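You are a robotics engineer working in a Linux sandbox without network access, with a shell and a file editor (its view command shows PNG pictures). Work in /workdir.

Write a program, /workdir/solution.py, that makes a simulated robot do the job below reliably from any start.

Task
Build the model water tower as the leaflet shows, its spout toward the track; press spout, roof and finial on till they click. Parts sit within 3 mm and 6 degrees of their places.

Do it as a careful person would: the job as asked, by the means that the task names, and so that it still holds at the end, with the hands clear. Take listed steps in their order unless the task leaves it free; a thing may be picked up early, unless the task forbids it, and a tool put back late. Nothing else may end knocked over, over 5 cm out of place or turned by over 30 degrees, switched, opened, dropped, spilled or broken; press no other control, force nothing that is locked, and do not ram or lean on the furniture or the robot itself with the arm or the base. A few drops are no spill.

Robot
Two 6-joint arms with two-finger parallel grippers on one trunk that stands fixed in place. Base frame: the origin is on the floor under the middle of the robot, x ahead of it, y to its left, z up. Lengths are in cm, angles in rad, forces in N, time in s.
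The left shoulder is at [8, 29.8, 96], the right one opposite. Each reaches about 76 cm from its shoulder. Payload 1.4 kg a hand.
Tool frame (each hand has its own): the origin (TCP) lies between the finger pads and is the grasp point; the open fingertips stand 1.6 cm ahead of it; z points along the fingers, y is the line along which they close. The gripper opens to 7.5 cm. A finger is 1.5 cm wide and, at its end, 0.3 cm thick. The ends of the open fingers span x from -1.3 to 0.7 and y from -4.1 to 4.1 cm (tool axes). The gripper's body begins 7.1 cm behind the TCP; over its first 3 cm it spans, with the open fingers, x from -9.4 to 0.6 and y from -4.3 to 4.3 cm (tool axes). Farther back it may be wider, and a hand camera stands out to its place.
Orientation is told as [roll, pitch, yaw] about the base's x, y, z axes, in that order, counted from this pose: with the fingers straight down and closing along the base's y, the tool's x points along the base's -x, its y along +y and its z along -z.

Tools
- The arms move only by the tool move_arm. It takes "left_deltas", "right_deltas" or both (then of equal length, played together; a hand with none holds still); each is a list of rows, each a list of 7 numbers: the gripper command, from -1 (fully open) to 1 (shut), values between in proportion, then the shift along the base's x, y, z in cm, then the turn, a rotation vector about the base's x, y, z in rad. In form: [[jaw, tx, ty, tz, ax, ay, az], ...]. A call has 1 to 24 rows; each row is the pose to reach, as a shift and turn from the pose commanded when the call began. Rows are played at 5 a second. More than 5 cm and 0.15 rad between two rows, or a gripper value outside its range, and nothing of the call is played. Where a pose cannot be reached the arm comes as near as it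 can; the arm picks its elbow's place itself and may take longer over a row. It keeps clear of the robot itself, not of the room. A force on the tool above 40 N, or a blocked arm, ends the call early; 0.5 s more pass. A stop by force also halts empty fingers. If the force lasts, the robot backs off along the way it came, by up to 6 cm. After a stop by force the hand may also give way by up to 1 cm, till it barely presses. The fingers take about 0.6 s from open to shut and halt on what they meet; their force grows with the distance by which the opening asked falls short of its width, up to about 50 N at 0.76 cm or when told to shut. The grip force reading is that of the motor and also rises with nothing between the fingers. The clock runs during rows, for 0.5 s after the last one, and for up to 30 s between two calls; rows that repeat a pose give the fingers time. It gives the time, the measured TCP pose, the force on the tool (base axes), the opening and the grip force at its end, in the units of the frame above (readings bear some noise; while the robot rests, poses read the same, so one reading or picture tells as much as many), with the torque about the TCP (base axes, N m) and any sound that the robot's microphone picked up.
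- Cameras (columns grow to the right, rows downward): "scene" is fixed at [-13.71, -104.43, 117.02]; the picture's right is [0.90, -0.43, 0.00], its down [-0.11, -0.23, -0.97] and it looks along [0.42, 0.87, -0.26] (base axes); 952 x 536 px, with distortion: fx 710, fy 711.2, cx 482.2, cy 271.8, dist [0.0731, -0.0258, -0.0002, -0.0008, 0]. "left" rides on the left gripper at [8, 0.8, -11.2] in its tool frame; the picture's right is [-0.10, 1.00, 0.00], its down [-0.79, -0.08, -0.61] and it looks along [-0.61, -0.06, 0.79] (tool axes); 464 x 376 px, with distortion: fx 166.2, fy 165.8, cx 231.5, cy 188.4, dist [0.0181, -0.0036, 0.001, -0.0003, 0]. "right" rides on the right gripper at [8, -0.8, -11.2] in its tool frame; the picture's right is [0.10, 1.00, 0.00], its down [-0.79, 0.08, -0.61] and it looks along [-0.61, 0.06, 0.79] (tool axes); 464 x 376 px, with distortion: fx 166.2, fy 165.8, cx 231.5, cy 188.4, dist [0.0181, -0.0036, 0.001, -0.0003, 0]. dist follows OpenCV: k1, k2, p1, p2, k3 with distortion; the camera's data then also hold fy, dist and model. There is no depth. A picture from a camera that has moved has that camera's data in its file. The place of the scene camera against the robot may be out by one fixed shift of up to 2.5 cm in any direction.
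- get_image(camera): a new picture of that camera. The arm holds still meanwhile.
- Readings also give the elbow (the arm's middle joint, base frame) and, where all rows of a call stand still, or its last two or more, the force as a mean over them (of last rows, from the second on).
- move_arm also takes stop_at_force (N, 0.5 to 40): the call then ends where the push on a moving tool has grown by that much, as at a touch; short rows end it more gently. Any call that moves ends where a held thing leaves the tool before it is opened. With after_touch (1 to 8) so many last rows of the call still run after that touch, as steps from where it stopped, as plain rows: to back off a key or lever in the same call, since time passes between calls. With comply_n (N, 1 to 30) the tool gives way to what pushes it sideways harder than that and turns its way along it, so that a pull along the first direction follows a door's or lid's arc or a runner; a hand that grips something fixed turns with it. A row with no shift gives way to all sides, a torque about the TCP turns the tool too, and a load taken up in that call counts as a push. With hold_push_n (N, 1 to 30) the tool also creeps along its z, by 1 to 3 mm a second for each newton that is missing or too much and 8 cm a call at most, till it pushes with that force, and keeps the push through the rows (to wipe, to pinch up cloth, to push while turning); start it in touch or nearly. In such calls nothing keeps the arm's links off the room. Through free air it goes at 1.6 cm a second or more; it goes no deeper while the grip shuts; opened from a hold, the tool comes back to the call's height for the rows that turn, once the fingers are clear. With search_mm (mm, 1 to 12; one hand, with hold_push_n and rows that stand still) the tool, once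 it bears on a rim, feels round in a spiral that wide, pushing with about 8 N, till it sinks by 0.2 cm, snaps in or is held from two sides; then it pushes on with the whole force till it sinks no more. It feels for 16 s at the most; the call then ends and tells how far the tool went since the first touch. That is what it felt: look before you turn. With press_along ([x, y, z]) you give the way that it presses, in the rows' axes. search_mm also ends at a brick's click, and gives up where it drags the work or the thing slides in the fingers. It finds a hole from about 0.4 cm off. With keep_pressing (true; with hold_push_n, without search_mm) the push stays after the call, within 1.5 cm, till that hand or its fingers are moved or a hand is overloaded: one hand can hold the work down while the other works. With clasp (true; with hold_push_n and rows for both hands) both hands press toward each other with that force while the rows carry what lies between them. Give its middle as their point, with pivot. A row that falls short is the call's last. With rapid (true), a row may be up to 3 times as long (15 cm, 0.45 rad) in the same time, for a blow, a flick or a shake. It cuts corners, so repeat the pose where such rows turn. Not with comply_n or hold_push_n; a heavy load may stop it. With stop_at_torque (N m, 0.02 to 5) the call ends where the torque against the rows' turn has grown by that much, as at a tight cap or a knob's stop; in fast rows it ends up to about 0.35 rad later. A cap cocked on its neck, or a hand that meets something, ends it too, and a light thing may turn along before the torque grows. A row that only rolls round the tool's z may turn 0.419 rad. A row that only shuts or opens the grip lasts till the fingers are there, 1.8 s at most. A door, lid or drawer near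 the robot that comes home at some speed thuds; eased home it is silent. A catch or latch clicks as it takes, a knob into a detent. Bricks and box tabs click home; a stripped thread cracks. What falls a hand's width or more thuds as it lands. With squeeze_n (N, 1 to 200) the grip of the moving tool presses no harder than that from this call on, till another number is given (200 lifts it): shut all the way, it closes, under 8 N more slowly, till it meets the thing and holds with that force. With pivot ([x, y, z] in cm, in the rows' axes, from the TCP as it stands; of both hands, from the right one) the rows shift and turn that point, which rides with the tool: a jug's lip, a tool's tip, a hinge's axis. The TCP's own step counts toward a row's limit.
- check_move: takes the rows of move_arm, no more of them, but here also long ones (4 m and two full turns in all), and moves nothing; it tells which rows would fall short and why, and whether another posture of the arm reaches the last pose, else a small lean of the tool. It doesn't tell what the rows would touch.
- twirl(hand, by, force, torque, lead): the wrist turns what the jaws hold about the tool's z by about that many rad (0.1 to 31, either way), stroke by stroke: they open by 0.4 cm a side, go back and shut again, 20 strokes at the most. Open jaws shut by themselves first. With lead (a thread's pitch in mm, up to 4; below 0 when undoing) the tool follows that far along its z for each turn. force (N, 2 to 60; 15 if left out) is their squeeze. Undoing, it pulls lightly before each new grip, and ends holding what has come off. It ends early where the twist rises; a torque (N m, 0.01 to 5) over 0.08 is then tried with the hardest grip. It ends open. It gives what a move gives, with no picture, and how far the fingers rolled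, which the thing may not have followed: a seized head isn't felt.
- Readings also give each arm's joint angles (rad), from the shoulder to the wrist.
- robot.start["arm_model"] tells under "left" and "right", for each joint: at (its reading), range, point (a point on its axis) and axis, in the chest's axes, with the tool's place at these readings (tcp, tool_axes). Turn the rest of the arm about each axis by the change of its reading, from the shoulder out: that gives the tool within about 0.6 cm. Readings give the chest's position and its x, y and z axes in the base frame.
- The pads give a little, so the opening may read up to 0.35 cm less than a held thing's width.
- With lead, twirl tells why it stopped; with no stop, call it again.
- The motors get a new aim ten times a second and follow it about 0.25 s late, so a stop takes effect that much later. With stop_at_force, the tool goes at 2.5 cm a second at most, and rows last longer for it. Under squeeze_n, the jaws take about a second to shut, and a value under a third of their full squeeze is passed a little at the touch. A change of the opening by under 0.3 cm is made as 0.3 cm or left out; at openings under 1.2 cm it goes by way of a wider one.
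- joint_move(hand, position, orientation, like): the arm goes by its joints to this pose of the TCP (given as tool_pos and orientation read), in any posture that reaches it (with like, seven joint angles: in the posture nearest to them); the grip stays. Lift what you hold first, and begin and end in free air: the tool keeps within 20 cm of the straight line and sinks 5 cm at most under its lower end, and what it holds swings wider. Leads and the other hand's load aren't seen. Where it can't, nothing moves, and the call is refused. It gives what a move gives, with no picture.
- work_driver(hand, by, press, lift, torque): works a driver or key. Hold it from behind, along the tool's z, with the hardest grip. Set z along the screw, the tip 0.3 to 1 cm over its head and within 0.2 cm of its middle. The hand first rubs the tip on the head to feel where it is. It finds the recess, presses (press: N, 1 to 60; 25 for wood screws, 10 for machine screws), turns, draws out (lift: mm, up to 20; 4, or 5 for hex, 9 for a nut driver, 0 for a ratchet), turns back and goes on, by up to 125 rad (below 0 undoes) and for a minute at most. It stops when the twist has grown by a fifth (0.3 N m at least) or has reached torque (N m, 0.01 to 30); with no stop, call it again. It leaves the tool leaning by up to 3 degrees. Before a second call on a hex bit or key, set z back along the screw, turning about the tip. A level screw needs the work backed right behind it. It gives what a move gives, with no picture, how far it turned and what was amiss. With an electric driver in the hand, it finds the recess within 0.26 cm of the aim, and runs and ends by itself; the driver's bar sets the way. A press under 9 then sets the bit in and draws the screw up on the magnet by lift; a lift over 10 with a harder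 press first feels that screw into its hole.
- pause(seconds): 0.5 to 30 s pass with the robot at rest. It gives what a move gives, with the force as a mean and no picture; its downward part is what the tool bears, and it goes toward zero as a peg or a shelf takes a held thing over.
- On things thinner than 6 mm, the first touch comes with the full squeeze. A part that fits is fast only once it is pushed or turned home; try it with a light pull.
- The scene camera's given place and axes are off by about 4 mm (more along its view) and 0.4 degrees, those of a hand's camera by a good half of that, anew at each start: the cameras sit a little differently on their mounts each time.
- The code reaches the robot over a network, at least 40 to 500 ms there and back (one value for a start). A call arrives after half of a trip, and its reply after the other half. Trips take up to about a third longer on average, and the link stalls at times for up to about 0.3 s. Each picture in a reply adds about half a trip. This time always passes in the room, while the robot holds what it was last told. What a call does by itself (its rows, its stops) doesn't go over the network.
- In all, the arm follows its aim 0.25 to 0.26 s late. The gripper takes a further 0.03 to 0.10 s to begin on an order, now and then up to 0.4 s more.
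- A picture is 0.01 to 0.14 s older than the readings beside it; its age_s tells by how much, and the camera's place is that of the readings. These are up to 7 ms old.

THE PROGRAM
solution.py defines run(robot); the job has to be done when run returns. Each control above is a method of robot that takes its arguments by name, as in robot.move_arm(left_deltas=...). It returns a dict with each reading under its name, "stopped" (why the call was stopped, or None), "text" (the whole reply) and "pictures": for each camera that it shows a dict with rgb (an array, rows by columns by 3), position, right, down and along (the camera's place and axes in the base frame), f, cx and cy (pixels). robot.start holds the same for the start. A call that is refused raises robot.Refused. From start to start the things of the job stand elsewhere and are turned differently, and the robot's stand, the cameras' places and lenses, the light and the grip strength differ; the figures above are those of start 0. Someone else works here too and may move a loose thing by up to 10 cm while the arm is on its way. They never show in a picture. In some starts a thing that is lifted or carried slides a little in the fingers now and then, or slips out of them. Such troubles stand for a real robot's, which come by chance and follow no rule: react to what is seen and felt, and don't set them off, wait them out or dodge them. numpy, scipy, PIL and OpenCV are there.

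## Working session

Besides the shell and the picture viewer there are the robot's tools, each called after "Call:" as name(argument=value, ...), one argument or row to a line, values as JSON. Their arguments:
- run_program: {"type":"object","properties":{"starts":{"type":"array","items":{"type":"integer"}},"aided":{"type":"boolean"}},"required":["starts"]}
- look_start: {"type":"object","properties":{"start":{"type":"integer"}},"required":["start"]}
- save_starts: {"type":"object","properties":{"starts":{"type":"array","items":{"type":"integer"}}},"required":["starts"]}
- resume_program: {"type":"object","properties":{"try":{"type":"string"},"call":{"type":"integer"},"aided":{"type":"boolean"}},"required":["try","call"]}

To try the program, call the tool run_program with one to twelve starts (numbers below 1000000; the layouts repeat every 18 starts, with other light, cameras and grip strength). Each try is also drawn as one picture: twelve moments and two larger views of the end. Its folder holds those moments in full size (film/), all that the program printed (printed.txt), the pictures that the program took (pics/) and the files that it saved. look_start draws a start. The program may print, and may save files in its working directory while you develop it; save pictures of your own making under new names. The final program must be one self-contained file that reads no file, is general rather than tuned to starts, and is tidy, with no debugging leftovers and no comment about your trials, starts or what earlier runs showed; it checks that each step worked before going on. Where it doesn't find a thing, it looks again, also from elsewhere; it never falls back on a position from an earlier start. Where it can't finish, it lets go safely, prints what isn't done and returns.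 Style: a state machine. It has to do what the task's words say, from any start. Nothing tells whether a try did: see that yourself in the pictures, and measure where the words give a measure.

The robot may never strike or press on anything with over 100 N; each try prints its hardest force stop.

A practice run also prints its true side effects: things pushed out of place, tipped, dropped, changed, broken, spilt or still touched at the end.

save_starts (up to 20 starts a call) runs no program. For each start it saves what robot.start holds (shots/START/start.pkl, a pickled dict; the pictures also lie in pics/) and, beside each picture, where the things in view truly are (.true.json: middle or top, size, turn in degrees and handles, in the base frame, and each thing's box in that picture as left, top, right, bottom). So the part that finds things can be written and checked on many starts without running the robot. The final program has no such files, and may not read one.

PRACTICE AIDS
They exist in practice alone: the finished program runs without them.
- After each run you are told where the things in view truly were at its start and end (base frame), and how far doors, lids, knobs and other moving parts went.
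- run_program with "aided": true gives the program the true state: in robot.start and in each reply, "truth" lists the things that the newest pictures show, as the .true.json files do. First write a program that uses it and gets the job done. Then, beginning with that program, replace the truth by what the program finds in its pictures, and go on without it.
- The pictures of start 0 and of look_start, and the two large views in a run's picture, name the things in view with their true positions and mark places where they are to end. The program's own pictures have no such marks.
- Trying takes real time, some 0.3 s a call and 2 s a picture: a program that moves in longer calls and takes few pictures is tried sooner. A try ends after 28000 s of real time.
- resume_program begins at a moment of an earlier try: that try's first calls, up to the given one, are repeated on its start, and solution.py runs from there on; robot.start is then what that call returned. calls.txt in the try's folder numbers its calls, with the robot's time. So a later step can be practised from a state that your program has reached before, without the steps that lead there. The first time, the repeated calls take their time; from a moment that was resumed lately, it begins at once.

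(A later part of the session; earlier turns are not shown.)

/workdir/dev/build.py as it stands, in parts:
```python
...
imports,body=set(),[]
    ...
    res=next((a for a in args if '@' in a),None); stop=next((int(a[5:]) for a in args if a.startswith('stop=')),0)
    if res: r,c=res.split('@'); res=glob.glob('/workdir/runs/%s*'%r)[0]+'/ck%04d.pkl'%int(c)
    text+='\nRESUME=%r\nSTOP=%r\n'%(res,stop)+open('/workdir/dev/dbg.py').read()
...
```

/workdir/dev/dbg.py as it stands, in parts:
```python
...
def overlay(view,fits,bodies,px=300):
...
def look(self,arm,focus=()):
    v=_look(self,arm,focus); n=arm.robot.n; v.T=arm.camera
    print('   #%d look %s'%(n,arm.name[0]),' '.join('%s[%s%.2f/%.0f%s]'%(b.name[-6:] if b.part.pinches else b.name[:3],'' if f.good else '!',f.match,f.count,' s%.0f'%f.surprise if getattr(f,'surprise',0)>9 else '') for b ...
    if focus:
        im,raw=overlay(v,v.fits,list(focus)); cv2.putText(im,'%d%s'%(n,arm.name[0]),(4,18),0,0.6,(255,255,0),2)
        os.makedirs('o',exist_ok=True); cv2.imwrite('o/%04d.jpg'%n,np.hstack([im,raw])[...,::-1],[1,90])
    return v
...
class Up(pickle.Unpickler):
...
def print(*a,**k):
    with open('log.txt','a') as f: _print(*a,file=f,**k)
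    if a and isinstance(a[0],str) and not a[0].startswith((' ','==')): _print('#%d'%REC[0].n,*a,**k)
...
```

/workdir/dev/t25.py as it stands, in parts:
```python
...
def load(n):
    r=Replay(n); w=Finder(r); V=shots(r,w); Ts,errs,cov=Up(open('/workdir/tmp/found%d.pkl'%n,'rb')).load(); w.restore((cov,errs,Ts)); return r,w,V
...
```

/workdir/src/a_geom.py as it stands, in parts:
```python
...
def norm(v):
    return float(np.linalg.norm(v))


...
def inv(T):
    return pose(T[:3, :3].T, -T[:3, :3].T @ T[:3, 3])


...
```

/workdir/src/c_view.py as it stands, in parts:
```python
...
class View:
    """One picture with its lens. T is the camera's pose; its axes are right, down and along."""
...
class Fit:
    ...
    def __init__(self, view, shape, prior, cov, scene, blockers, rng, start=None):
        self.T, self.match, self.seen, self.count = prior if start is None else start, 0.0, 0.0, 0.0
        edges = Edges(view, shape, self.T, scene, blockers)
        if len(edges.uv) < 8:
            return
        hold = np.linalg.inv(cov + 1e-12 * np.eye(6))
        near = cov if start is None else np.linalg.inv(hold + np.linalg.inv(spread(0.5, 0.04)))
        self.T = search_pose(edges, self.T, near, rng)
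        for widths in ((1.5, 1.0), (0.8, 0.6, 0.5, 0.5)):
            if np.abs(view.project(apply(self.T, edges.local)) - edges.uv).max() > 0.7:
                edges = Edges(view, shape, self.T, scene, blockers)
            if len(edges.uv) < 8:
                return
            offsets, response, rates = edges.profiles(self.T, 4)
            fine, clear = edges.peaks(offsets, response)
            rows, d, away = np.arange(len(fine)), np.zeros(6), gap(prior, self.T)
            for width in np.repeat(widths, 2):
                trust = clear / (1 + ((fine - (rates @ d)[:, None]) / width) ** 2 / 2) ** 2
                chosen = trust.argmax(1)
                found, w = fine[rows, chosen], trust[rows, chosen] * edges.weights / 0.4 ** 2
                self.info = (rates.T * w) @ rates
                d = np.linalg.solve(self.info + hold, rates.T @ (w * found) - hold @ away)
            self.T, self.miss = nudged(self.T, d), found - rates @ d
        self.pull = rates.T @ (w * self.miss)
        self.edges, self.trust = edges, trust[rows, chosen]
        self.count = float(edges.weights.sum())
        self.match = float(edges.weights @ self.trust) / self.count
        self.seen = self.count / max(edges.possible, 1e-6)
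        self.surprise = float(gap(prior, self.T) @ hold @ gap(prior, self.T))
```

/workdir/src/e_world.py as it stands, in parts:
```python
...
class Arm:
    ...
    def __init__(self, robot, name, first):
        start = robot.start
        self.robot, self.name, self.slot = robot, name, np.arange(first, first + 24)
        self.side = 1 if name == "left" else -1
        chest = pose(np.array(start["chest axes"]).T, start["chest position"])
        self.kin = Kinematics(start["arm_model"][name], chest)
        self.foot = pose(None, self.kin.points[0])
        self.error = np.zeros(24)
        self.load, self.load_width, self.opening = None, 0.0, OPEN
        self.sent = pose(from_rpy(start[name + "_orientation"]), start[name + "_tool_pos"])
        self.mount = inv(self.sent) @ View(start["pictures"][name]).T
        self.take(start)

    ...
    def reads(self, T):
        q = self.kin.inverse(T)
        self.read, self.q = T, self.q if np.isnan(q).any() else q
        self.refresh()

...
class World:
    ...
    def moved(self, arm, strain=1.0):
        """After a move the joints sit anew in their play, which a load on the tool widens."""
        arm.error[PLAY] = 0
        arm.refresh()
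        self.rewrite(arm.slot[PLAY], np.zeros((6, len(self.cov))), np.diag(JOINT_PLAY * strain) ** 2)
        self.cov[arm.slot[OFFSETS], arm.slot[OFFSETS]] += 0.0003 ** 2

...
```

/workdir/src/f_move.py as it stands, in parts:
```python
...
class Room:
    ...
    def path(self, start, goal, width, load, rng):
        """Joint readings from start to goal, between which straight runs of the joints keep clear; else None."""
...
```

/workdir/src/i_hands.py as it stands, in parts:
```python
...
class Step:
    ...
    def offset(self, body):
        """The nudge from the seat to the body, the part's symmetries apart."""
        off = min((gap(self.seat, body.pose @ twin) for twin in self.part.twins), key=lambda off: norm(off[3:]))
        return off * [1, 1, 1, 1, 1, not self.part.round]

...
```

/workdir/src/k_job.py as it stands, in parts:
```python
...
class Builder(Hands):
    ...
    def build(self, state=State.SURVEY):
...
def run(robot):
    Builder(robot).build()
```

```bash
cd /workdir; sed -n 184,256p runs/020_start7/log.txt | cut -c1-170; cat dev/ov.py
```

```text
  check [ 0.015 -0.039  0.038  0.002 -0.004 -0.042]
== 199 CHOOSE frost casing  cpu 84
      truth [36.1  1.2 76.7] (-155.0, 0) est [36.261  1.559 76.694] -68 0
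== 199 INSPECT bent  cpu 84
   #202 look r foo[0.55/65] tre[0.62/147]
   #205 look r tre[0.74/87] foo[0.78/184 s18]
      believed 197 bent [ 43.496 -17.922  76.523] [ 0.003 -0.002  1.   ] 0.65/151 0.73/87
== 205 PLAN bent  cpu 85
   plan [('right', array([ 43.5, -17.9,  79.9]), array([-0.,  0., -1.]), np.float64(5.2), np.float64(6.9)), ('right', array([34.3,  0.8, 80.4]), array([-0., -0., -1.]), n
== 205 TAKE bent  cpu 85
   #208 look r tre[0.76/185] foo[0.86/280 s16] bent[0.57/88]
   #210 look r tre[0.80/170] foo[0.88/260] bent[0.63/100]
   #212 look r tre[0.73/165] foo[0.88/232] bent[0.58/115]
  grasp error [ 0.006 -0.041  0.049 -0.002 -0.001  0.004]
  shut 5.1 5.2 [-1.2  0.1  0. ]
   #216 look r tre[0.77/154] foo[0.86/271] bent[0.57/125]
== 216 PLAN bent  cpu 86
   plan [('right', array([ 43.3, -17.7,  82.1]), array([-0.01, -0.  , -1.  ]), np.float64(5.1), None), ('right', array([34.4,  0.8, 80.3]), array([-0.02, -0.01, -1.  ]), 
== 216 FIT bent  cpu 86
   #221 look l tan[0.83/47] foo[0.77/194] bent[0.84/40]
   #222 look r foo[0.56/248 s13] tre[0.76/153] bent[0.54/126]
   #224 look l tan[0.82/46] foo[0.77/192] bent[0.80/39]
   #225 look r foo[0.78/294] tre[0.73/132] bent[!0.41/126]
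   #227 look l tan[0.82/46] foo[0.76/190] bent[0.78/42]
   #228 look r foo[0.82/285] tre[0.74/126] bent[!0.41/129 s27]
   #230 look l tan[0.82/46] foo[0.76/191] bent[0.77/40]
   #231 look r foo[0.79/280] tre[0.76/128] bent[0.42/128 s15]
  hover [0. 0. 0.] [-0.033 -0.005  1.046 -0.004  0.005 -0.002]
     over 0.15 sunk 0.18 [-0.1  0.1  0.9]
     over 0.4 sunk 0.44 [0.1 0.  1.5]
     home sunk 0.87 [0.9 1.3 6.3]
== 237 CHECK bent  cpu 87
   #238 look l tan[0.84/46] foo[0.76/190] bent[0.83/54]
   #239 look r foo[0.83/297] tre[0.75/143] bent[!0.42/92]
  check [ 0.034 -0.056  0.019 -0.003  0.005 -0.015]
== 239 CHOOSE bent  cpu 87
== 239 INSPECT bent  cpu 87
   #242 look r tre[0.67/109 s14] foo[0.69/135]
   #245 look r tre[0.78/103] foo[0.74/178]
      believed 101 bent [ 33.351 -18.469  76.594] [ 0.006 -0.001  1.   ] 0.58/117 0.45/106
== 245 PLAN bent  cpu 89
   plan [('right', array([ 33.4, -18.5,  80.5]), array([-0.01,  0.  , -1.  ]), np.float64(0.8), np.float64(2.5)), ('right', array([38.2,  2.4, 80.8]), array([-0., -0., -1
== 245 TAKE bent  cpu 90
   #247 look r tre[0.76/201] foo[0.59/40] bent[0.60/121 s14]
   #249 look r tre[0.76/197] foo[0.51/26] bent[0.57/116]
   #251 look r tre[0.75/192] foo[0.51/30] bent[0.59/141 s12]
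  grasp error [ 0.161 -0.042  0.023  0.003  0.001  0.003]
   #253 look r tre[0.74/194] foo[0.53/27] bent[0.56/139 s13]
  grasp error [ 0.069 -0.041  0.01   0.001  0.002  0.004]
  shut 0.75 0.8 [ 0.2 -0.1 -0.6]
   #257 look r tre[0.76/200] foo[0.82/22] bent[0.67/120]
== 257 PLAN bent  cpu 90
   plan [('right', array([ 33.6, -18.5,  82.9]), array([ 0., -0., -1.]), np.float64(0.75), None), ('right', array([38.2,  2.4, 80.8]), array([ 0.01, -0.07, -1.  ]), np.fl
== 257 FIT bent  cpu 90
   #263 look l tan[0.92/27] foo[0.77/200] bent[0.76/111]
   #264 look r foo[!0.58/310 s28] bent[0.60/109]
   #266 look l tan[0.89/29] foo[0.76/196] bent[0.65/67]
   #267 look r foo[0.58/292 s21] bent[!0.36/126]
   #269 look l tan[0.88/29] foo[0.76/193] bent[0.67/68]
   #270 look r foo[0.58/306 s19] bent[0.48/126]
   #272 look l tan[0.88/29] foo[0.75/189] bent[0.74/69]
   #273 look r foo[0.56/301 s17] bent[0.49/127]
  hover [0. 0. 0.] [0.1   0.015 1.075 0.    0.003 0.004]
   #275 look l tan[0.89/29] foo[0.76/191] bent[0.75/71]
   #276 look r foo[0.55/301 s20] bent[!0.33/126]
  hover [0. 0. 0.] [ 0.037 -0.051  0.94   0.     0.004  0.001]
     over 0.15 sunk 0.16 [-0.5  0.6  1.1]
     over 0.4 sunk 0.36 [-1.   0.3  2.5]
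     home sunk 0.64 [1.3 2.4 7.7]
== 282 CHECK bent  cpu 92
   #283 look l tan[0.88/28] foo[0.77/184] bent[0.74/68]
   #284 look r foo[0.58/297] bent[0.63/60]
  check [-0.023  0.209  0.137  0.011 -0.003  0.004]
"""python dev/ov.py RUN_startS a b [raw] | python dev/ov.py RUN n,n,n [raw]"""
import sys,glob,cv2,numpy as np
d=sorted(glob.glob('/workdir/runs/%s'%sys.argv[1].replace('_','_start')+('' if '_' in sys.argv[1] else '*')))[0]; raw='raw' in sys.argv
want=set(map(int,sys.argv[2].split(','))) if ',' in sys.argv[2] else set(range(int(sys.argv[2]),int(sys.argv[3])+1))
ims=[cv2.imread(f) for f in sorted(glob.glob(d+'/o/*.jpg')) if int(f[-8:-4]) in want]
if not raw: ims=[i[:,:i.shape[1]//2] for i in ims]
c=min(len(ims),2 if raw else 5)
while len(ims)%c: ims.append(ims[0]*0)
cv2.imwrite('/workdir/m.png',np.vstack([np.hstack(ims[i:i+c]) for i in range(0,len(ims),c)]))
```

```bash
cd /workdir; python dev/ov.py 020_7 273,274,277,278,283,284,331,340,358 raw
```

```text
(no output)
```

View /workdir/m.png

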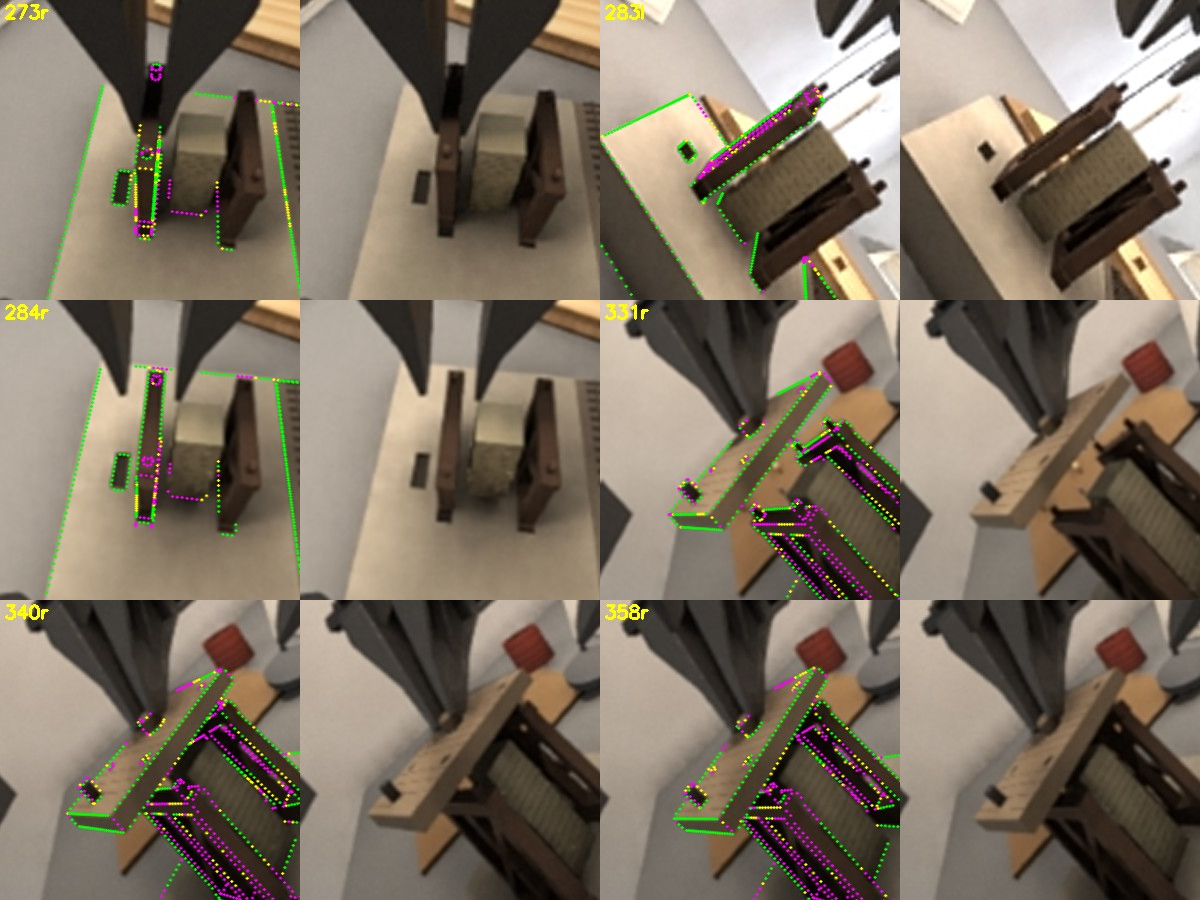

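```bash
cd /workdir; ls runs/020_start7 | head -80 | tr '\n' ' '; ls runs/020_start7/pics | sed -n 1,12p; ls runs/020_start7/pics | wc -l; head -30 runs/020_start7/calls.txt; df -h /workdir | tail -1; du -sh runs; cat runs/020_start7/pics/$(ls runs/020_start7/pics | grep json | sed -n 100p)
```

```text
calls.txt ck0000.pkl ck0020.pkl ck0041.pkl ck0053.pkl ck0197.pkl ck0199.pkl ck0205.pkl ck0216.pkl ck0237.pkl ck0239.pkl ck0245.pkl ck0257.pkl ck0282.pkl ck0284.pkl ck0292.pkl ck0310.pkl ck0315.pkl ck0326.pkl ck0377.pkl ck0378.pkl ck0379.pkl ck0380.pkl ck0420.pkl ck0421.pkl ck0424.pkl ck0425.pkl ck0437.pkl ck0444.pkl ck0456.pkl ck0462.pkl ck0482.pkl ck0491.pkl ck0497.pkl ck0508.pkl ck0519.pkl ck0526.pkl ck0541.pkl ck0565.pkl ck0567.pkl ck0574.pkl ck0588.pkl ck0610.pkl ck0612.pkl ck0618.pkl ck0624.pkl ck0626.pkl ck0643.pkl ck0648.pkl ck0654.pkl ck0656.pkl ck0674.pkl ck0679.pkl ck0689.pkl ck0698.pkl ck0703.pkl ck0719.pkl ck0753.pkl ck0755.pkl ck0771.pkl ck0773.pkl ck0776.pkl ck0794.pkl ck0797.pkl ck0814.pkl ck0820.pkl ck0829.pkl ck0831.pkl ck0849.pkl ck0867.pkl ck0885.pkl film film.png log.txt o pics printed.txt solution.py 000_left.json
000_left.png
000_right.json
000_right.png
000_scene.json
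000_scene.png
001_left.json
001_left.png
002_right.json
002_right.png
005_left.json
005_left.png
754
1 0.1 s get_image
2 0.4 s get_image
3 2.4 s move_arm
4 4.5 s move_arm
5 4.7 s get_image
6 6.3 s move_arm
7 6.5 s get_image
8 8.9 s move_arm
9 9.1 s get_image
10 10.7 s move_arm
11 10.8 s get_image
12 13.4 s move_arm
13 14.9 s move_arm
14 15.1 s get_image
15 16.7 s move_arm
16 16.9 s get_image
17 19.3 s move_arm
18 19.4 s get_image
19 21.0 s move_arm
20 21.2 s get_image
21 56.4 s move_arm
22 57.9 s move_arm
23 58.0 s get_image
24 59.7 s move_arm
25 65.3 s move_arm
26 68.2 s move_arm
27 69.3 s move_arm
28 69.4 s get_image
29 76.4 s move_arm
30 77.2 s move_arm
/dev/vda        252G  4.1G   78G   5% /
1.2G	runs
{"position": [35.43, -18.87, 93.44], "right": [-0.1262, 0.992, -0.0085], "down": [0.7951, 0.1063, 0.597], "along": [0.5932, 0.0686, -0.8022], "f": 166.2, "cx": 231.5, "cy": 188.4, "fy": 165.8, "dist": [0.0181, -0.0036, 0.001, -0.0003, 0], "model": "radial", "age_s": 0.042}
```

```bash
cd /workdir; cat > dev/replay.py <<'EOF'
"""Replays the looks of a run from a checkpoint with the present src.  from replay import *"""
import sys,os,glob,json,re,subprocess,types,builtins
import numpy as np, cv2
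def module():
    out='/workdir/tmp/sol_%d.py'%os.getpid()
    subprocess.run(['python','/workdir/dev/build.py','out='+out],check=True)
    m=types.ModuleType('solution'); src=open(out).read(); os.remove(out); sys.modules['solution']=m
    exec(compile(src,'sol','exec'),m.__dict__); m.print=builtins.print; m.World.look=m._look
    return m
S=module()
def rundir(name): return sorted(glob.glob('/workdir/runs/%s'%name.replace('_','_start')))[0]
def picture(d,n):
    f=glob.glob(d+'/pics/%03d_*.json'%n); f=[x for x in f if 'true' not in x]
    if not f: return None,None
    p=json.load(open(f[0])); p['rgb']=cv2.imread(f[0][:-4]+'png')[...,::-1].copy()
    return f[0].split('_')[-1][:-5],p
class Stub:
    def get_image(s,camera): return {'pictures':{camera:s.p}}
class Replay:
    def __init__(s,name,call):
        s.d=rundir(name); s.n=call
        s.w,s.state=S.Up(open(s.d+'/ck%04d.pkl'%call,'rb')).load()
        s.kind={int(l.split()[0]):l.split()[-1] for l in open(s.d+'/calls.txt')}
        s.stub=Stub()
        for a in s.w.arms: a.robot=s.stub
    def set(s,arm,p):
        q=arm.q; arm.reads(S.View(p).T@S.inv(arm.mount))
        if S.norm(q-arm.q)>1e-3: s.w.moved(arm)
    def goto(s,n):
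        """sets both arms as they stood at picture n; gives the arm"""
        k=n
        while s.kind.get(k+1)=='get_image': k+=1
        j=n
        while s.kind.get(j-1)=='get_image': j-=1
        for i in range(j,k+1):
            name,p=picture(s.d,i); arm=s.w.arms[name=='right']; s.set(arm,p)
            if i==n: me=arm; s.stub.p=p
        return me
    def pictures(s,a,b): return [n for n in range(a,b+1) if s.kind.get(n)=='get_image']
def fits_text(v): return ' '.join('%s[%s%.2f/%.0f%s]'%(b.name[-6:] if b.part.pinches else b.name[:3],'' if f.good else '!',f.match,f.count,' s%.0f'%f.surprise if getattr(f,'surprise',0)>9 else '') for b,f in v.fits.items() if f.count)
def sheet(ims,c,name='/workdir/m.png'):
    ims=list(ims)
    while len(ims)%c: ims.append(ims[0]*0)
    cv2.imwrite(name,np.vstack([np.hstack(ims[i:i+c]) for i in range(0,len(ims),c)])[...,::-1])
EOF
cat > dev/t40.py <<'EOF'
from replay import *
r=Replay(sys.argv[1],int(sys.argv[2])); w=r.w; step=w.step; body=w.body; both=step.bases+[body]; ims=[]
print('grip',body.T[:3,3], 'footing',w.footing.T[:3,3])
for n in r.pictures(r.n+1,int(sys.argv[3])):
    arm=r.goto(n); v=w.look(arm,both)
    print(n,arm.name[0],fits_text(v),step.offset(body),'grip',body.T[:3,3],'foot',w.footing.T[:3,3])
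    ims.append(S.overlay(v,v.fits,both,400)[0])
sheet(ims[:12],4)
EOF
cd dev; export OMP_NUM_THREADS=1; python t40.py 020_7 257 277
```

```text
grip [0.461 0.041 7.634] footing [36.236  1.521 74.001]Traceback (most recent call last):
  File "/workdir/dev/t40.py", line 5, in <module>
    arm=r.goto(n); v=w.look(arm,both)
  File "/workdir/dev/replay.py", line 36, in goto
    name,p=picture(s.d,i); arm=s.w.arms[name=='right']; s.set(arm,p)
                                                        ~~~~~^^^^^^^
  File "/workdir/dev/replay.py", line 27, in set
    q=arm.q; arm.reads(S.View(p).T@S.inv(arm.mount))
                       ~~~~~~^^^
  File "sol", line 404, in __init__
TypeError: 'NoneType' object is not subscriptable
```

View /workdir/m.png

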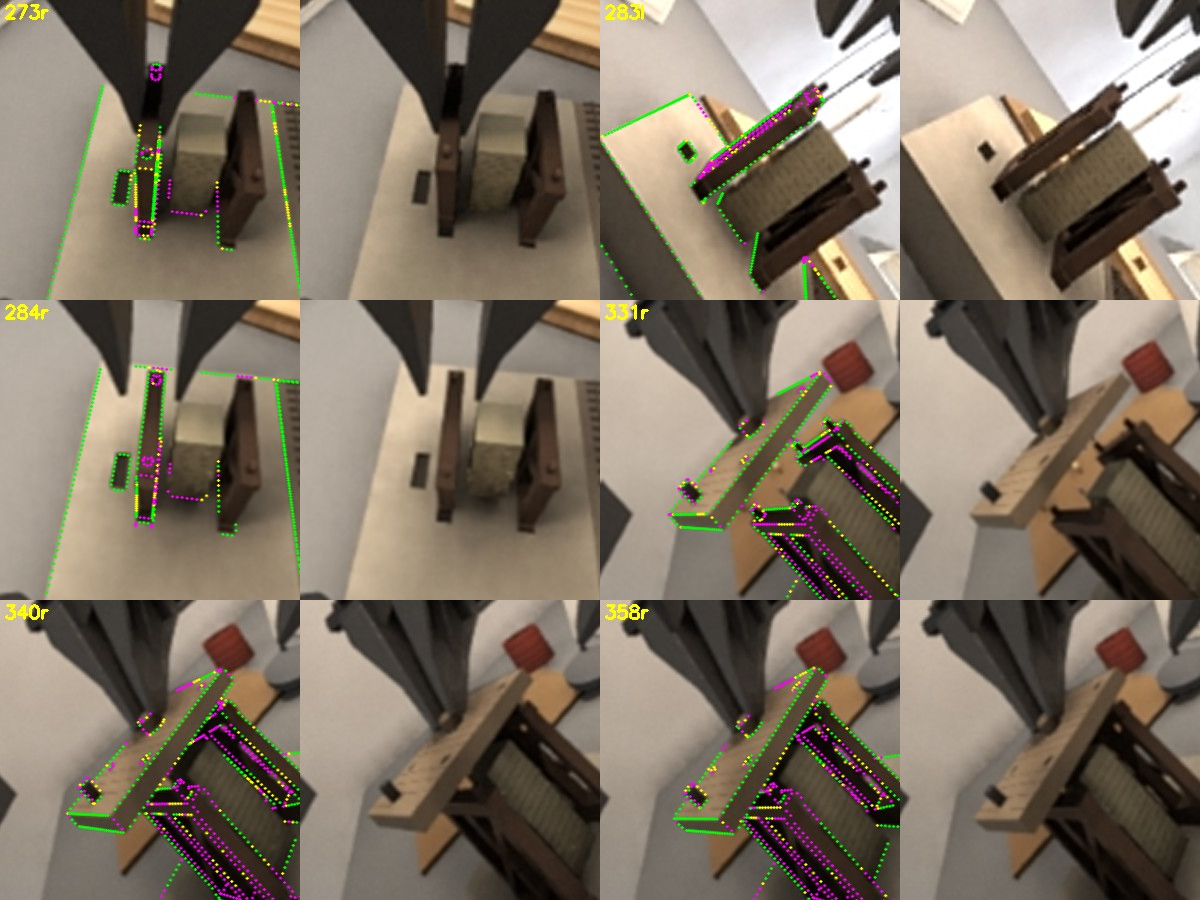

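```bash
cd /workdir; ls runs/020_start7/pics | grep json | sed -n 120,150p | tr '\n' ' '; echo; grep get_image runs/020_start7/calls.txt | sed -n 117,147p | cut -d' ' -f1 | tr '\n' ' '; echo; grep -c get_image runs/020_start7/calls.txt; ls runs/020_start7/pics | grep -c png;  ls runs/020_start7/pics | tail -4
```

```text
298_left.json 299_right.json 301_left.json 302_right.json 304_left.json 305_right.json 307_left.json 308_right.json 316_left.json 317_right.json 320_right.json 325_right.json 329_left.json 331_left.json 333_left.json 335_left.json 338_right.json 340_right.json 342_right.json 345_right.json 347_left.json 350_left.json 354_left.json 356_left.json 358_left.json 362_left.json 368_right.json 369_left.json 371_right.json 372_left.json 374_right.json 
266 267 269 270 272 273 275 276 283 284 287 292 295 297 299 301 304 306 308 310 312 315 318 320 322 326 331 332 334 335 337 
374
377
943_right.json
943_right.png
946_right.json
946_right.png
```

```bash
cd /workdir; python - <<'EOF'
s=open('dev/replay.py').read()
s=s.replace('''    f=glob.glob(d+'/pics/%03d_*.json'%n); f=[x for x in f if 'true' not in x]
    if not f: return None,None
''','''    if d not in IDX:
        fs=sorted((x for x in glob.glob(d+'/pics/*.json') if 'true' not in x and '/000_' not in x),key=lambda x:int(os.path.basename(x).split('_')[0]))
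        ns=[int(l.split()[0]) for l in open(d+'/calls.txt') if 'get_image' in l]
        IDX[d]=dict(zip(ns[::-1],fs[::-1]))
    f=[IDX[d][n]]
''').replace('def picture(d,n):','IDX={}\ndef picture(d,n):')
open('dev/replay.py','w').write(s)
EOF
cd dev; export OMP_NUM_THREADS=1; python t40.py 020_7 257 277
```

```text
grip [0.461 0.041 7.634] footing [36.236  1.521 74.001]
263 l tan[0.92/28] foo[0.77/199] bent[0.76/124 s11] [ 1.205  0.467  2.575 -0.001  0.003 -0.011] grip [0.483 0.007 7.598] foot [36.235  1.534 74.001]
264 r foo[!0.58/308 s35] bent[0.60/108] [ 1.225  0.447  2.568  0.     0.    -0.009] grip [0.464 0.025 7.599] foot [36.235  1.534 74.001]
266 l tan[0.89/29] foo[0.76/196] bent[0.65/66] [ 0.098 -0.251  1.484 -0.008  0.003 -0.01 ] grip [0.43  0.023 7.633] foot [36.234  1.538 74.001]
267 r foo[0.59/292 s22] bent[!0.36/126] [ 0.077 -0.431  1.488 -0.007  0.007 -0.008] grip [0.373 0.04  7.705] foot [36.229  1.551 74.001]
269 l tan[0.88/29] foo[0.76/193] bent[0.67/68] [ 0.032  0.276  1.393  0.002 -0.01   0.005] grip [0.364 0.04  7.717] foot [36.227  1.554 74.001]
270 r foo[0.57/305 s21] bent[0.47/126] [ 0.029  0.154  1.376 -0.001 -0.007  0.009] grip [0.335 0.051 7.728] foot [36.223  1.553 74.001]
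272 l tan[0.88/29] foo[0.75/190] bent[0.72/67] [ 0.094  0.116  1.172  0.    -0.002  0.002] grip [0.333 0.05  7.73 ] foot [36.222  1.557 74.001]
273 r foo[0.55/301 s16] bent[0.64/53] [-0.009  0.071  0.966  0.049  0.043  0.013] grip [ 0.42  -0.03   7.909] foot [36.217  1.553 74.001]
275 l tan[0.89/29] foo[0.76/193] bent[0.71/70 s9] [-0.042  0.081  0.745  0.052  0.036  0.001] grip [ 0.362 -0.017  8.044] foot [36.216  1.557 74.001]
276 r foo[0.57/290 s16] bent[!0.35/109] [-0.017 -0.037  0.717  0.054  0.038  0.003] grip [0.347 0.011 8.094] foot [36.212  1.555 74.001]
```

View /workdir/m.png

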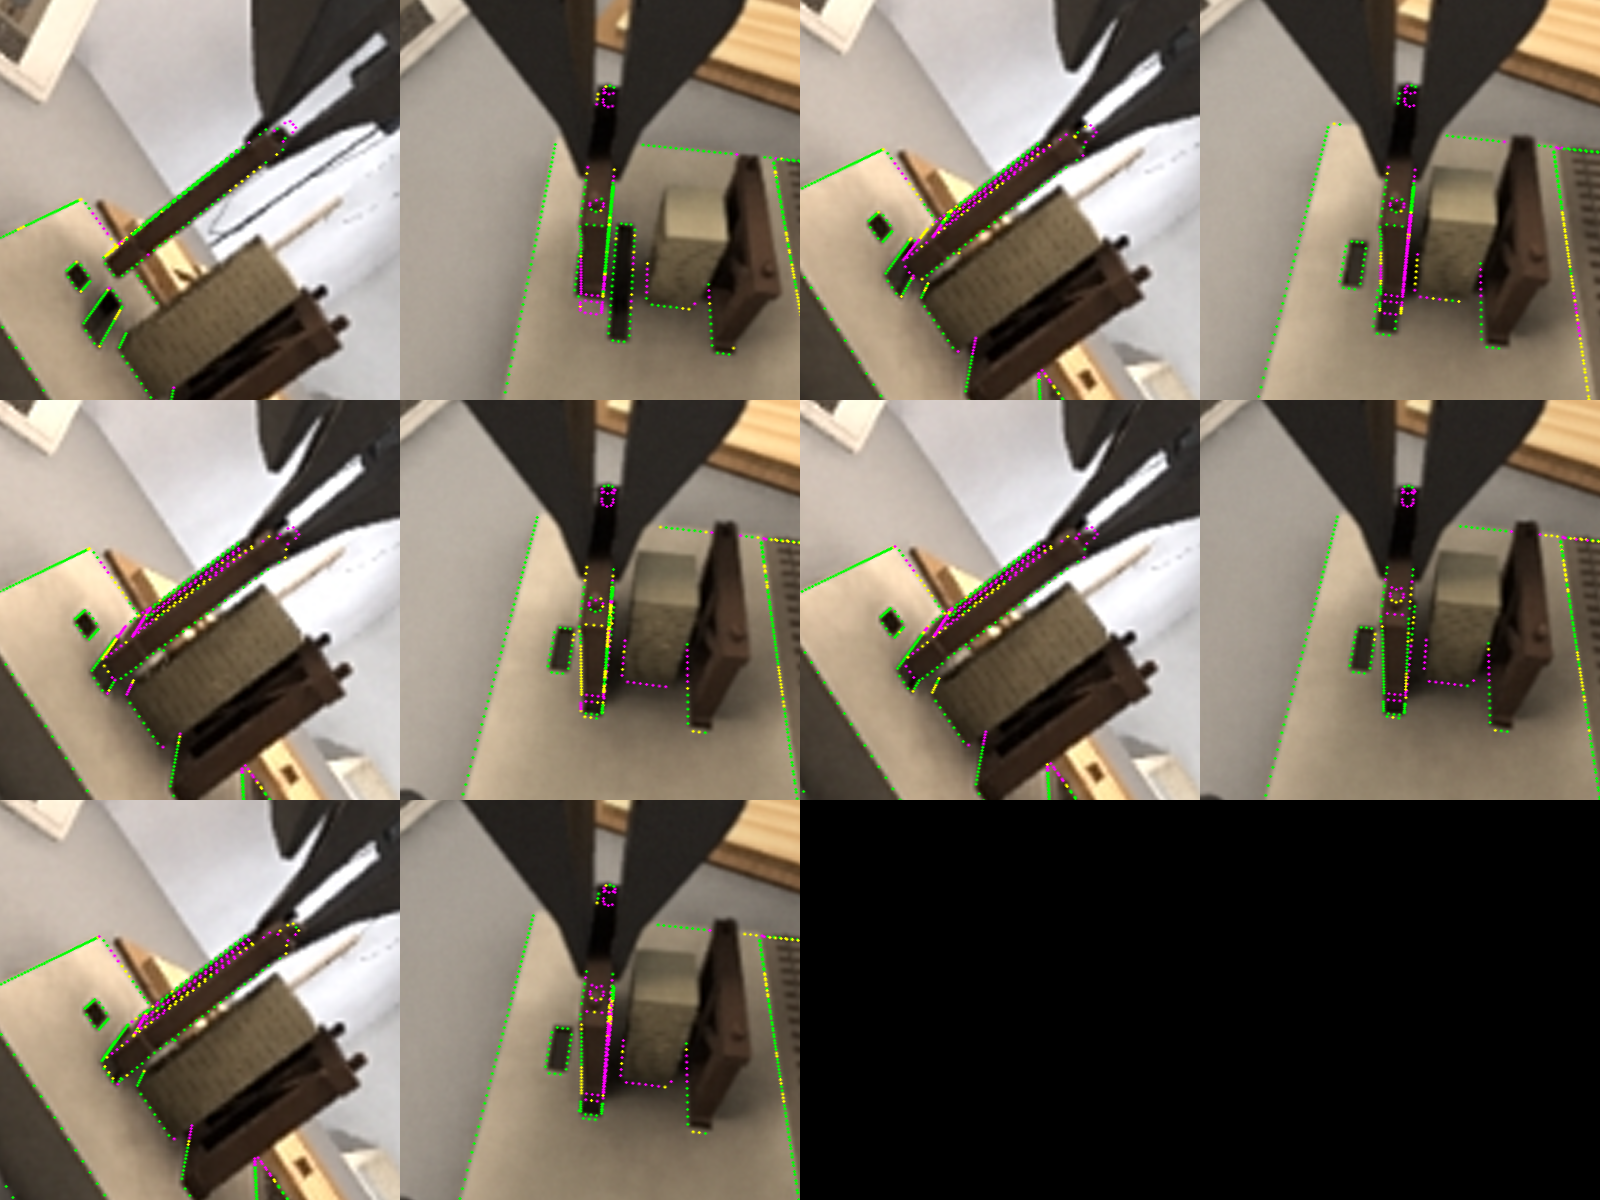

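```bash
cd /workdir/dev; export OMP_NUM_THREADS=1; cat > t40.py <<'EOF'
from replay import *
r=Replay(sys.argv[1],int(sys.argv[2])); w=r.w; step=w.step; body=w.body; both=step.bases+[body]; ims=[]; h=body.holder
print('grip',body.T[:3,3], 'footing',w.footing.T[:3,3])
show=[int(x) for x in sys.argv[4].split(',')] if len(sys.argv)>4 else None
for n in r.pictures(r.n+1,int(sys.argv[3])):
    arm=r.goto(n); v=w.look(arm,both)
    print(n,arm.name[0],fits_text(v),step.offset(body).round(2),'g',body.T[:3,3].round(2),'rd',h.read[:3,3].round(2),'play',(h.error[S.PLAY]*1e3).round(0))
    if show is None or n in show: ims.append(S.overlay(v,v.fits,both,400)[0])
sheet(ims[:12],4)
EOF
python t40.py 020_7 53 110 58,59,61,62,67,68,70,71
```

```text
grip [0.491 0.004 6.234] footing [36.256  1.591 73.979]
57 l tan[0.88/28] foo[0.77/237] casing[0.55/53] [-0.07  0.13  2.36  0.    0.01 -0.01] g [ 0.52 -0.    6.26] rd [35.86  1.41 81.94] play [-0.  1.  1.  1. -0.  0.]
58 r foo[0.84/297] tre[0.66/97] casing[0.55/53] [-0.05  0.08  2.34 -0.    0.   -0.  ] g [ 0.53 -0.02  6.23] rd [35.86  1.41 81.94] play [-0.  1.  1. -1.  2. -1.]
60 l tan[0.88/28] foo[0.76/236] casing[0.54/45] [-0.11 -0.    1.36 -0.    0.01 -0.  ] g [ 0.53 -0.02  6.25] rd [35.82  1.33 81.07] play [-0.  2.  1. -1.  0.  1.]
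61 r foo[0.83/292] tre[0.61/94] casing[0.59/53] [-0.07 -0.02  1.4  -0.    0.    0.  ] g [ 0.52 -0.03  6.26] rd [35.82  1.33 81.07] play [ 0.  1.  1. -1.  3.  0.]
63 l tan[0.89/28] foo[0.77/230] casing[0.67/45] [0.01 0.   1.35 0.   0.   0.  ] g [ 0.54 -0.04  6.26] rd [35.95  1.35 80.98] play [-0.  0.  1.  2. -0.  1.]
64 r foo[0.83/298] tre[0.63/93] casing[0.50/53] [-0.01  0.13  1.37  0.   -0.    0.01] g [ 0.54 -0.04  6.26] rd [35.95  1.35 80.98] play [ 2. -0.  1.  0.  1. -1.]
66 l tan[0.90/28] foo[0.76/229] casing[0.58/45] [-0.08 -0.22  1.05 -0.    0.    0.  ] g [ 0.54 -0.04  6.26] rd [35.88  1.12 80.68] play [-0.  0.  1.  1. -0.  0.]
67 r foo[0.81/289] tre[0.64/94] casing[0.54/54] [-0.1  -0.15  1.04 -0.   -0.    0.01] g [ 0.54 -0.04  6.25] rd [35.88  1.12 80.68] play [ 1.  1.  1. -0. -0. -1.]
69 l tan[0.90/28] foo[0.77/230] casing[0.72/46] [ 0.09 -0.02  1.07  0.   -0.   -0.01] g [ 0.54 -0.04  6.26] rd [36.    1.27 80.84] play [-0.  3.  1. -2.  0.  1.]
70 r foo[0.83/297] tre[0.62/92] casing[0.49/52] [ 0.07  0.06  1.15  0.   -0.01 -0.  ] g [ 0.53 -0.05  6.28] rd [36.    1.27 80.84] play [ 3.  1. -0. -1.  2.  1.]
72 l tan[0.87/28] foo[0.76/230] casing[0.76/54] [ 0.06 -0.03  1.09 -0.    0.02 -0.02] g [ 0.53 -0.06  6.28] rd [36.12  1.3  80.88] play [-1.  3.  1. -2.  0.  2.]
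73 r foo[0.85/297] tre[0.62/93] casing[0.48/52] [ 0.05  0.03  1.16 -0.    0.02 -0.01] g [ 0.53 -0.06  6.29] rd [36.12  1.3  80.88] play [ 2.  1.  0. -1.  2.  0.]
75 l tan[0.88/28] foo[0.76/231] casing[0.58/53] [-0.06 -0.09  1.04 -0.    0.02 -0.01] g [ 0.53 -0.07  6.29] rd [36.05  1.25 80.8 ] play [-0.  2.  1. -1.  0.  1.]
76 r foo[0.82/294] tre[0.60/93] casing[0.60/63] [-0.08 -0.09  0.91 -0.    0.    0.  ] g [ 0.55 -0.12  6.44] rd [36.05  1.25 80.8 ] play [ 1.  1.  1. -1.  1. -1.]
78 l tan[0.88/28] foo[0.78/230] casing[0.72/49] [ 0.06  0.05  1.13 -0.    0.01 -0.01] g [ 0.54 -0.12  6.51] rd [36.07  1.41 81.04] play [-1.  0.  0.  0.  0.  1.]
79 r foo[0.84/298] tre[0.62/92] casing[0.44/62] [ 0.05  0.11  1.14  0.    0.   -0.01] g [ 0.5 -0.1  6.5] rd [36.07  1.41 81.04] play [-0.  0.  0. -0.  0. -0.]
84 l tan[0.89/28] foo[0.78/229] casing[0.54/52] [-0.03 -0.08  1.02  0.    0.01 -0.01] g [ 0.52 -0.11  6.5 ] rd [35.97  1.27 80.9 ] play [-1. -0.  0.  0.  0.  0.]
85 r foo[0.82/295] tre[0.64/92] casing[0.48/64] [-0.06 -0.04  1.   -0.    0.01 -0.01] g [ 0.53 -0.13  6.5 ] rd [35.97  1.27 80.9 ] play [ 0.  0.  0. -0. -1. -1.]
87 l tan[0.89/28] foo[0.78/230] casing[0.68/45] [ 0.08 -0.06  1.04  0.    0.01 -0.01] g [ 0.54 -0.13  6.5 ] rd [36.09  1.3  80.93] play [-1. -0.  0.  1. -0.  1.]
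88 r foo[0.83/294] tre[0.61/91] casing[0.44/64] [ 0.06  0.    1.05 -0.    0.   -0.  ] g [ 0.52 -0.15  6.5 ] rd [36.09  1.3  80.93] play [ 1. -0.  0.  0.  0. -1.]
93 l tan[0.88/28] foo[0.77/229] casing[0.67/44] [ 0.06 -0.03  0.99  0.    0.   -0.01] g [ 0.53 -0.15  6.49] rd [36.02  1.32 80.8 ] play [-1. -1. -0.  1.  0.  1.]
94 r foo[0.83/293] tre[0.59/91] casing[0.55/72] [-0.74 -0.41  1.08 -0.05  0.11  0.01] g [ 1.37 -0.16  6.28] rd [36.02  1.32 80.8 ] play [-1. -0.  0.  0. -1. -0.]
96 l tan[0.89/28] foo[0.76/228] casing[0.62/55] [-0.04  0.01  1.09 -0.    0.01 -0.05] g [ 0.66 -0.17  6.54] rd [35.96  1.41 81.02] play [-1.  0. -0. -0.  1.  0.]
97 r foo[0.85/293] tre[0.64/91] casing[0.47/65] [-0.05  0.2   1.13  0.02  0.   -0.04] g [ 0.53 -0.07  6.49] rd [35.96  1.41 81.02] play [ 0.  0.  0. -0.  0. -0.]
102 l tan[0.89/28] foo[0.77/230] casing[0.63/46] [ 0.03  0.12  1.1   0.02  0.   -0.01] g [ 0.54 -0.07  6.48] rd [36.01  1.32 80.94] play [ 0. -1. -0.  0. -0. -1.]
103 r foo[0.82/291] tre[0.63/89] casing[!0.37/64] [ 0.01  0.1   1.07  0.02  0.   -0.01] g [ 0.52 -0.07  6.48] rd [36.01  1.32 80.94] play [ 0. -0.  0. -0. -0. -1.]
105 l tan[0.88/28] foo[0.77/229] casing[0.64/45] [ 0.06  0.02  1.05  0.02  0.   -0.02] g [ 0.53 -0.07  6.48] rd [36.04  1.32 80.94] play [-1.  0.  0.  1.  0.  1.]
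106 r foo[0.83/291] tre[0.63/89] casing[!0.39/65] [ 0.04  0.1   1.07  0.02  0.   -0.02] g [ 0.54 -0.07  6.48] rd [36.04  1.32 80.94] play [ 0. -0.  0. -0.  0. -0.]
108 l tan[0.88/28] foo[0.75/230] casing[0.57/46] [ 0.03 -0.1   1.02  0.02  0.   -0.03] g [ 0.54 -0.07  6.47] rd [35.98  1.18 80.87] play [-1. -0.  0.  0.  0.  0.]
109 r foo[0.83/287] tre[0.67/89] casing[0.47/65] [ 0.02 -0.06  1.01  0.02 -0.   -0.02] g [ 0.53 -0.06  6.47] rd [35.98  1.18 80.87] play [-0. -0.  0. -0. -0. -0.]
```

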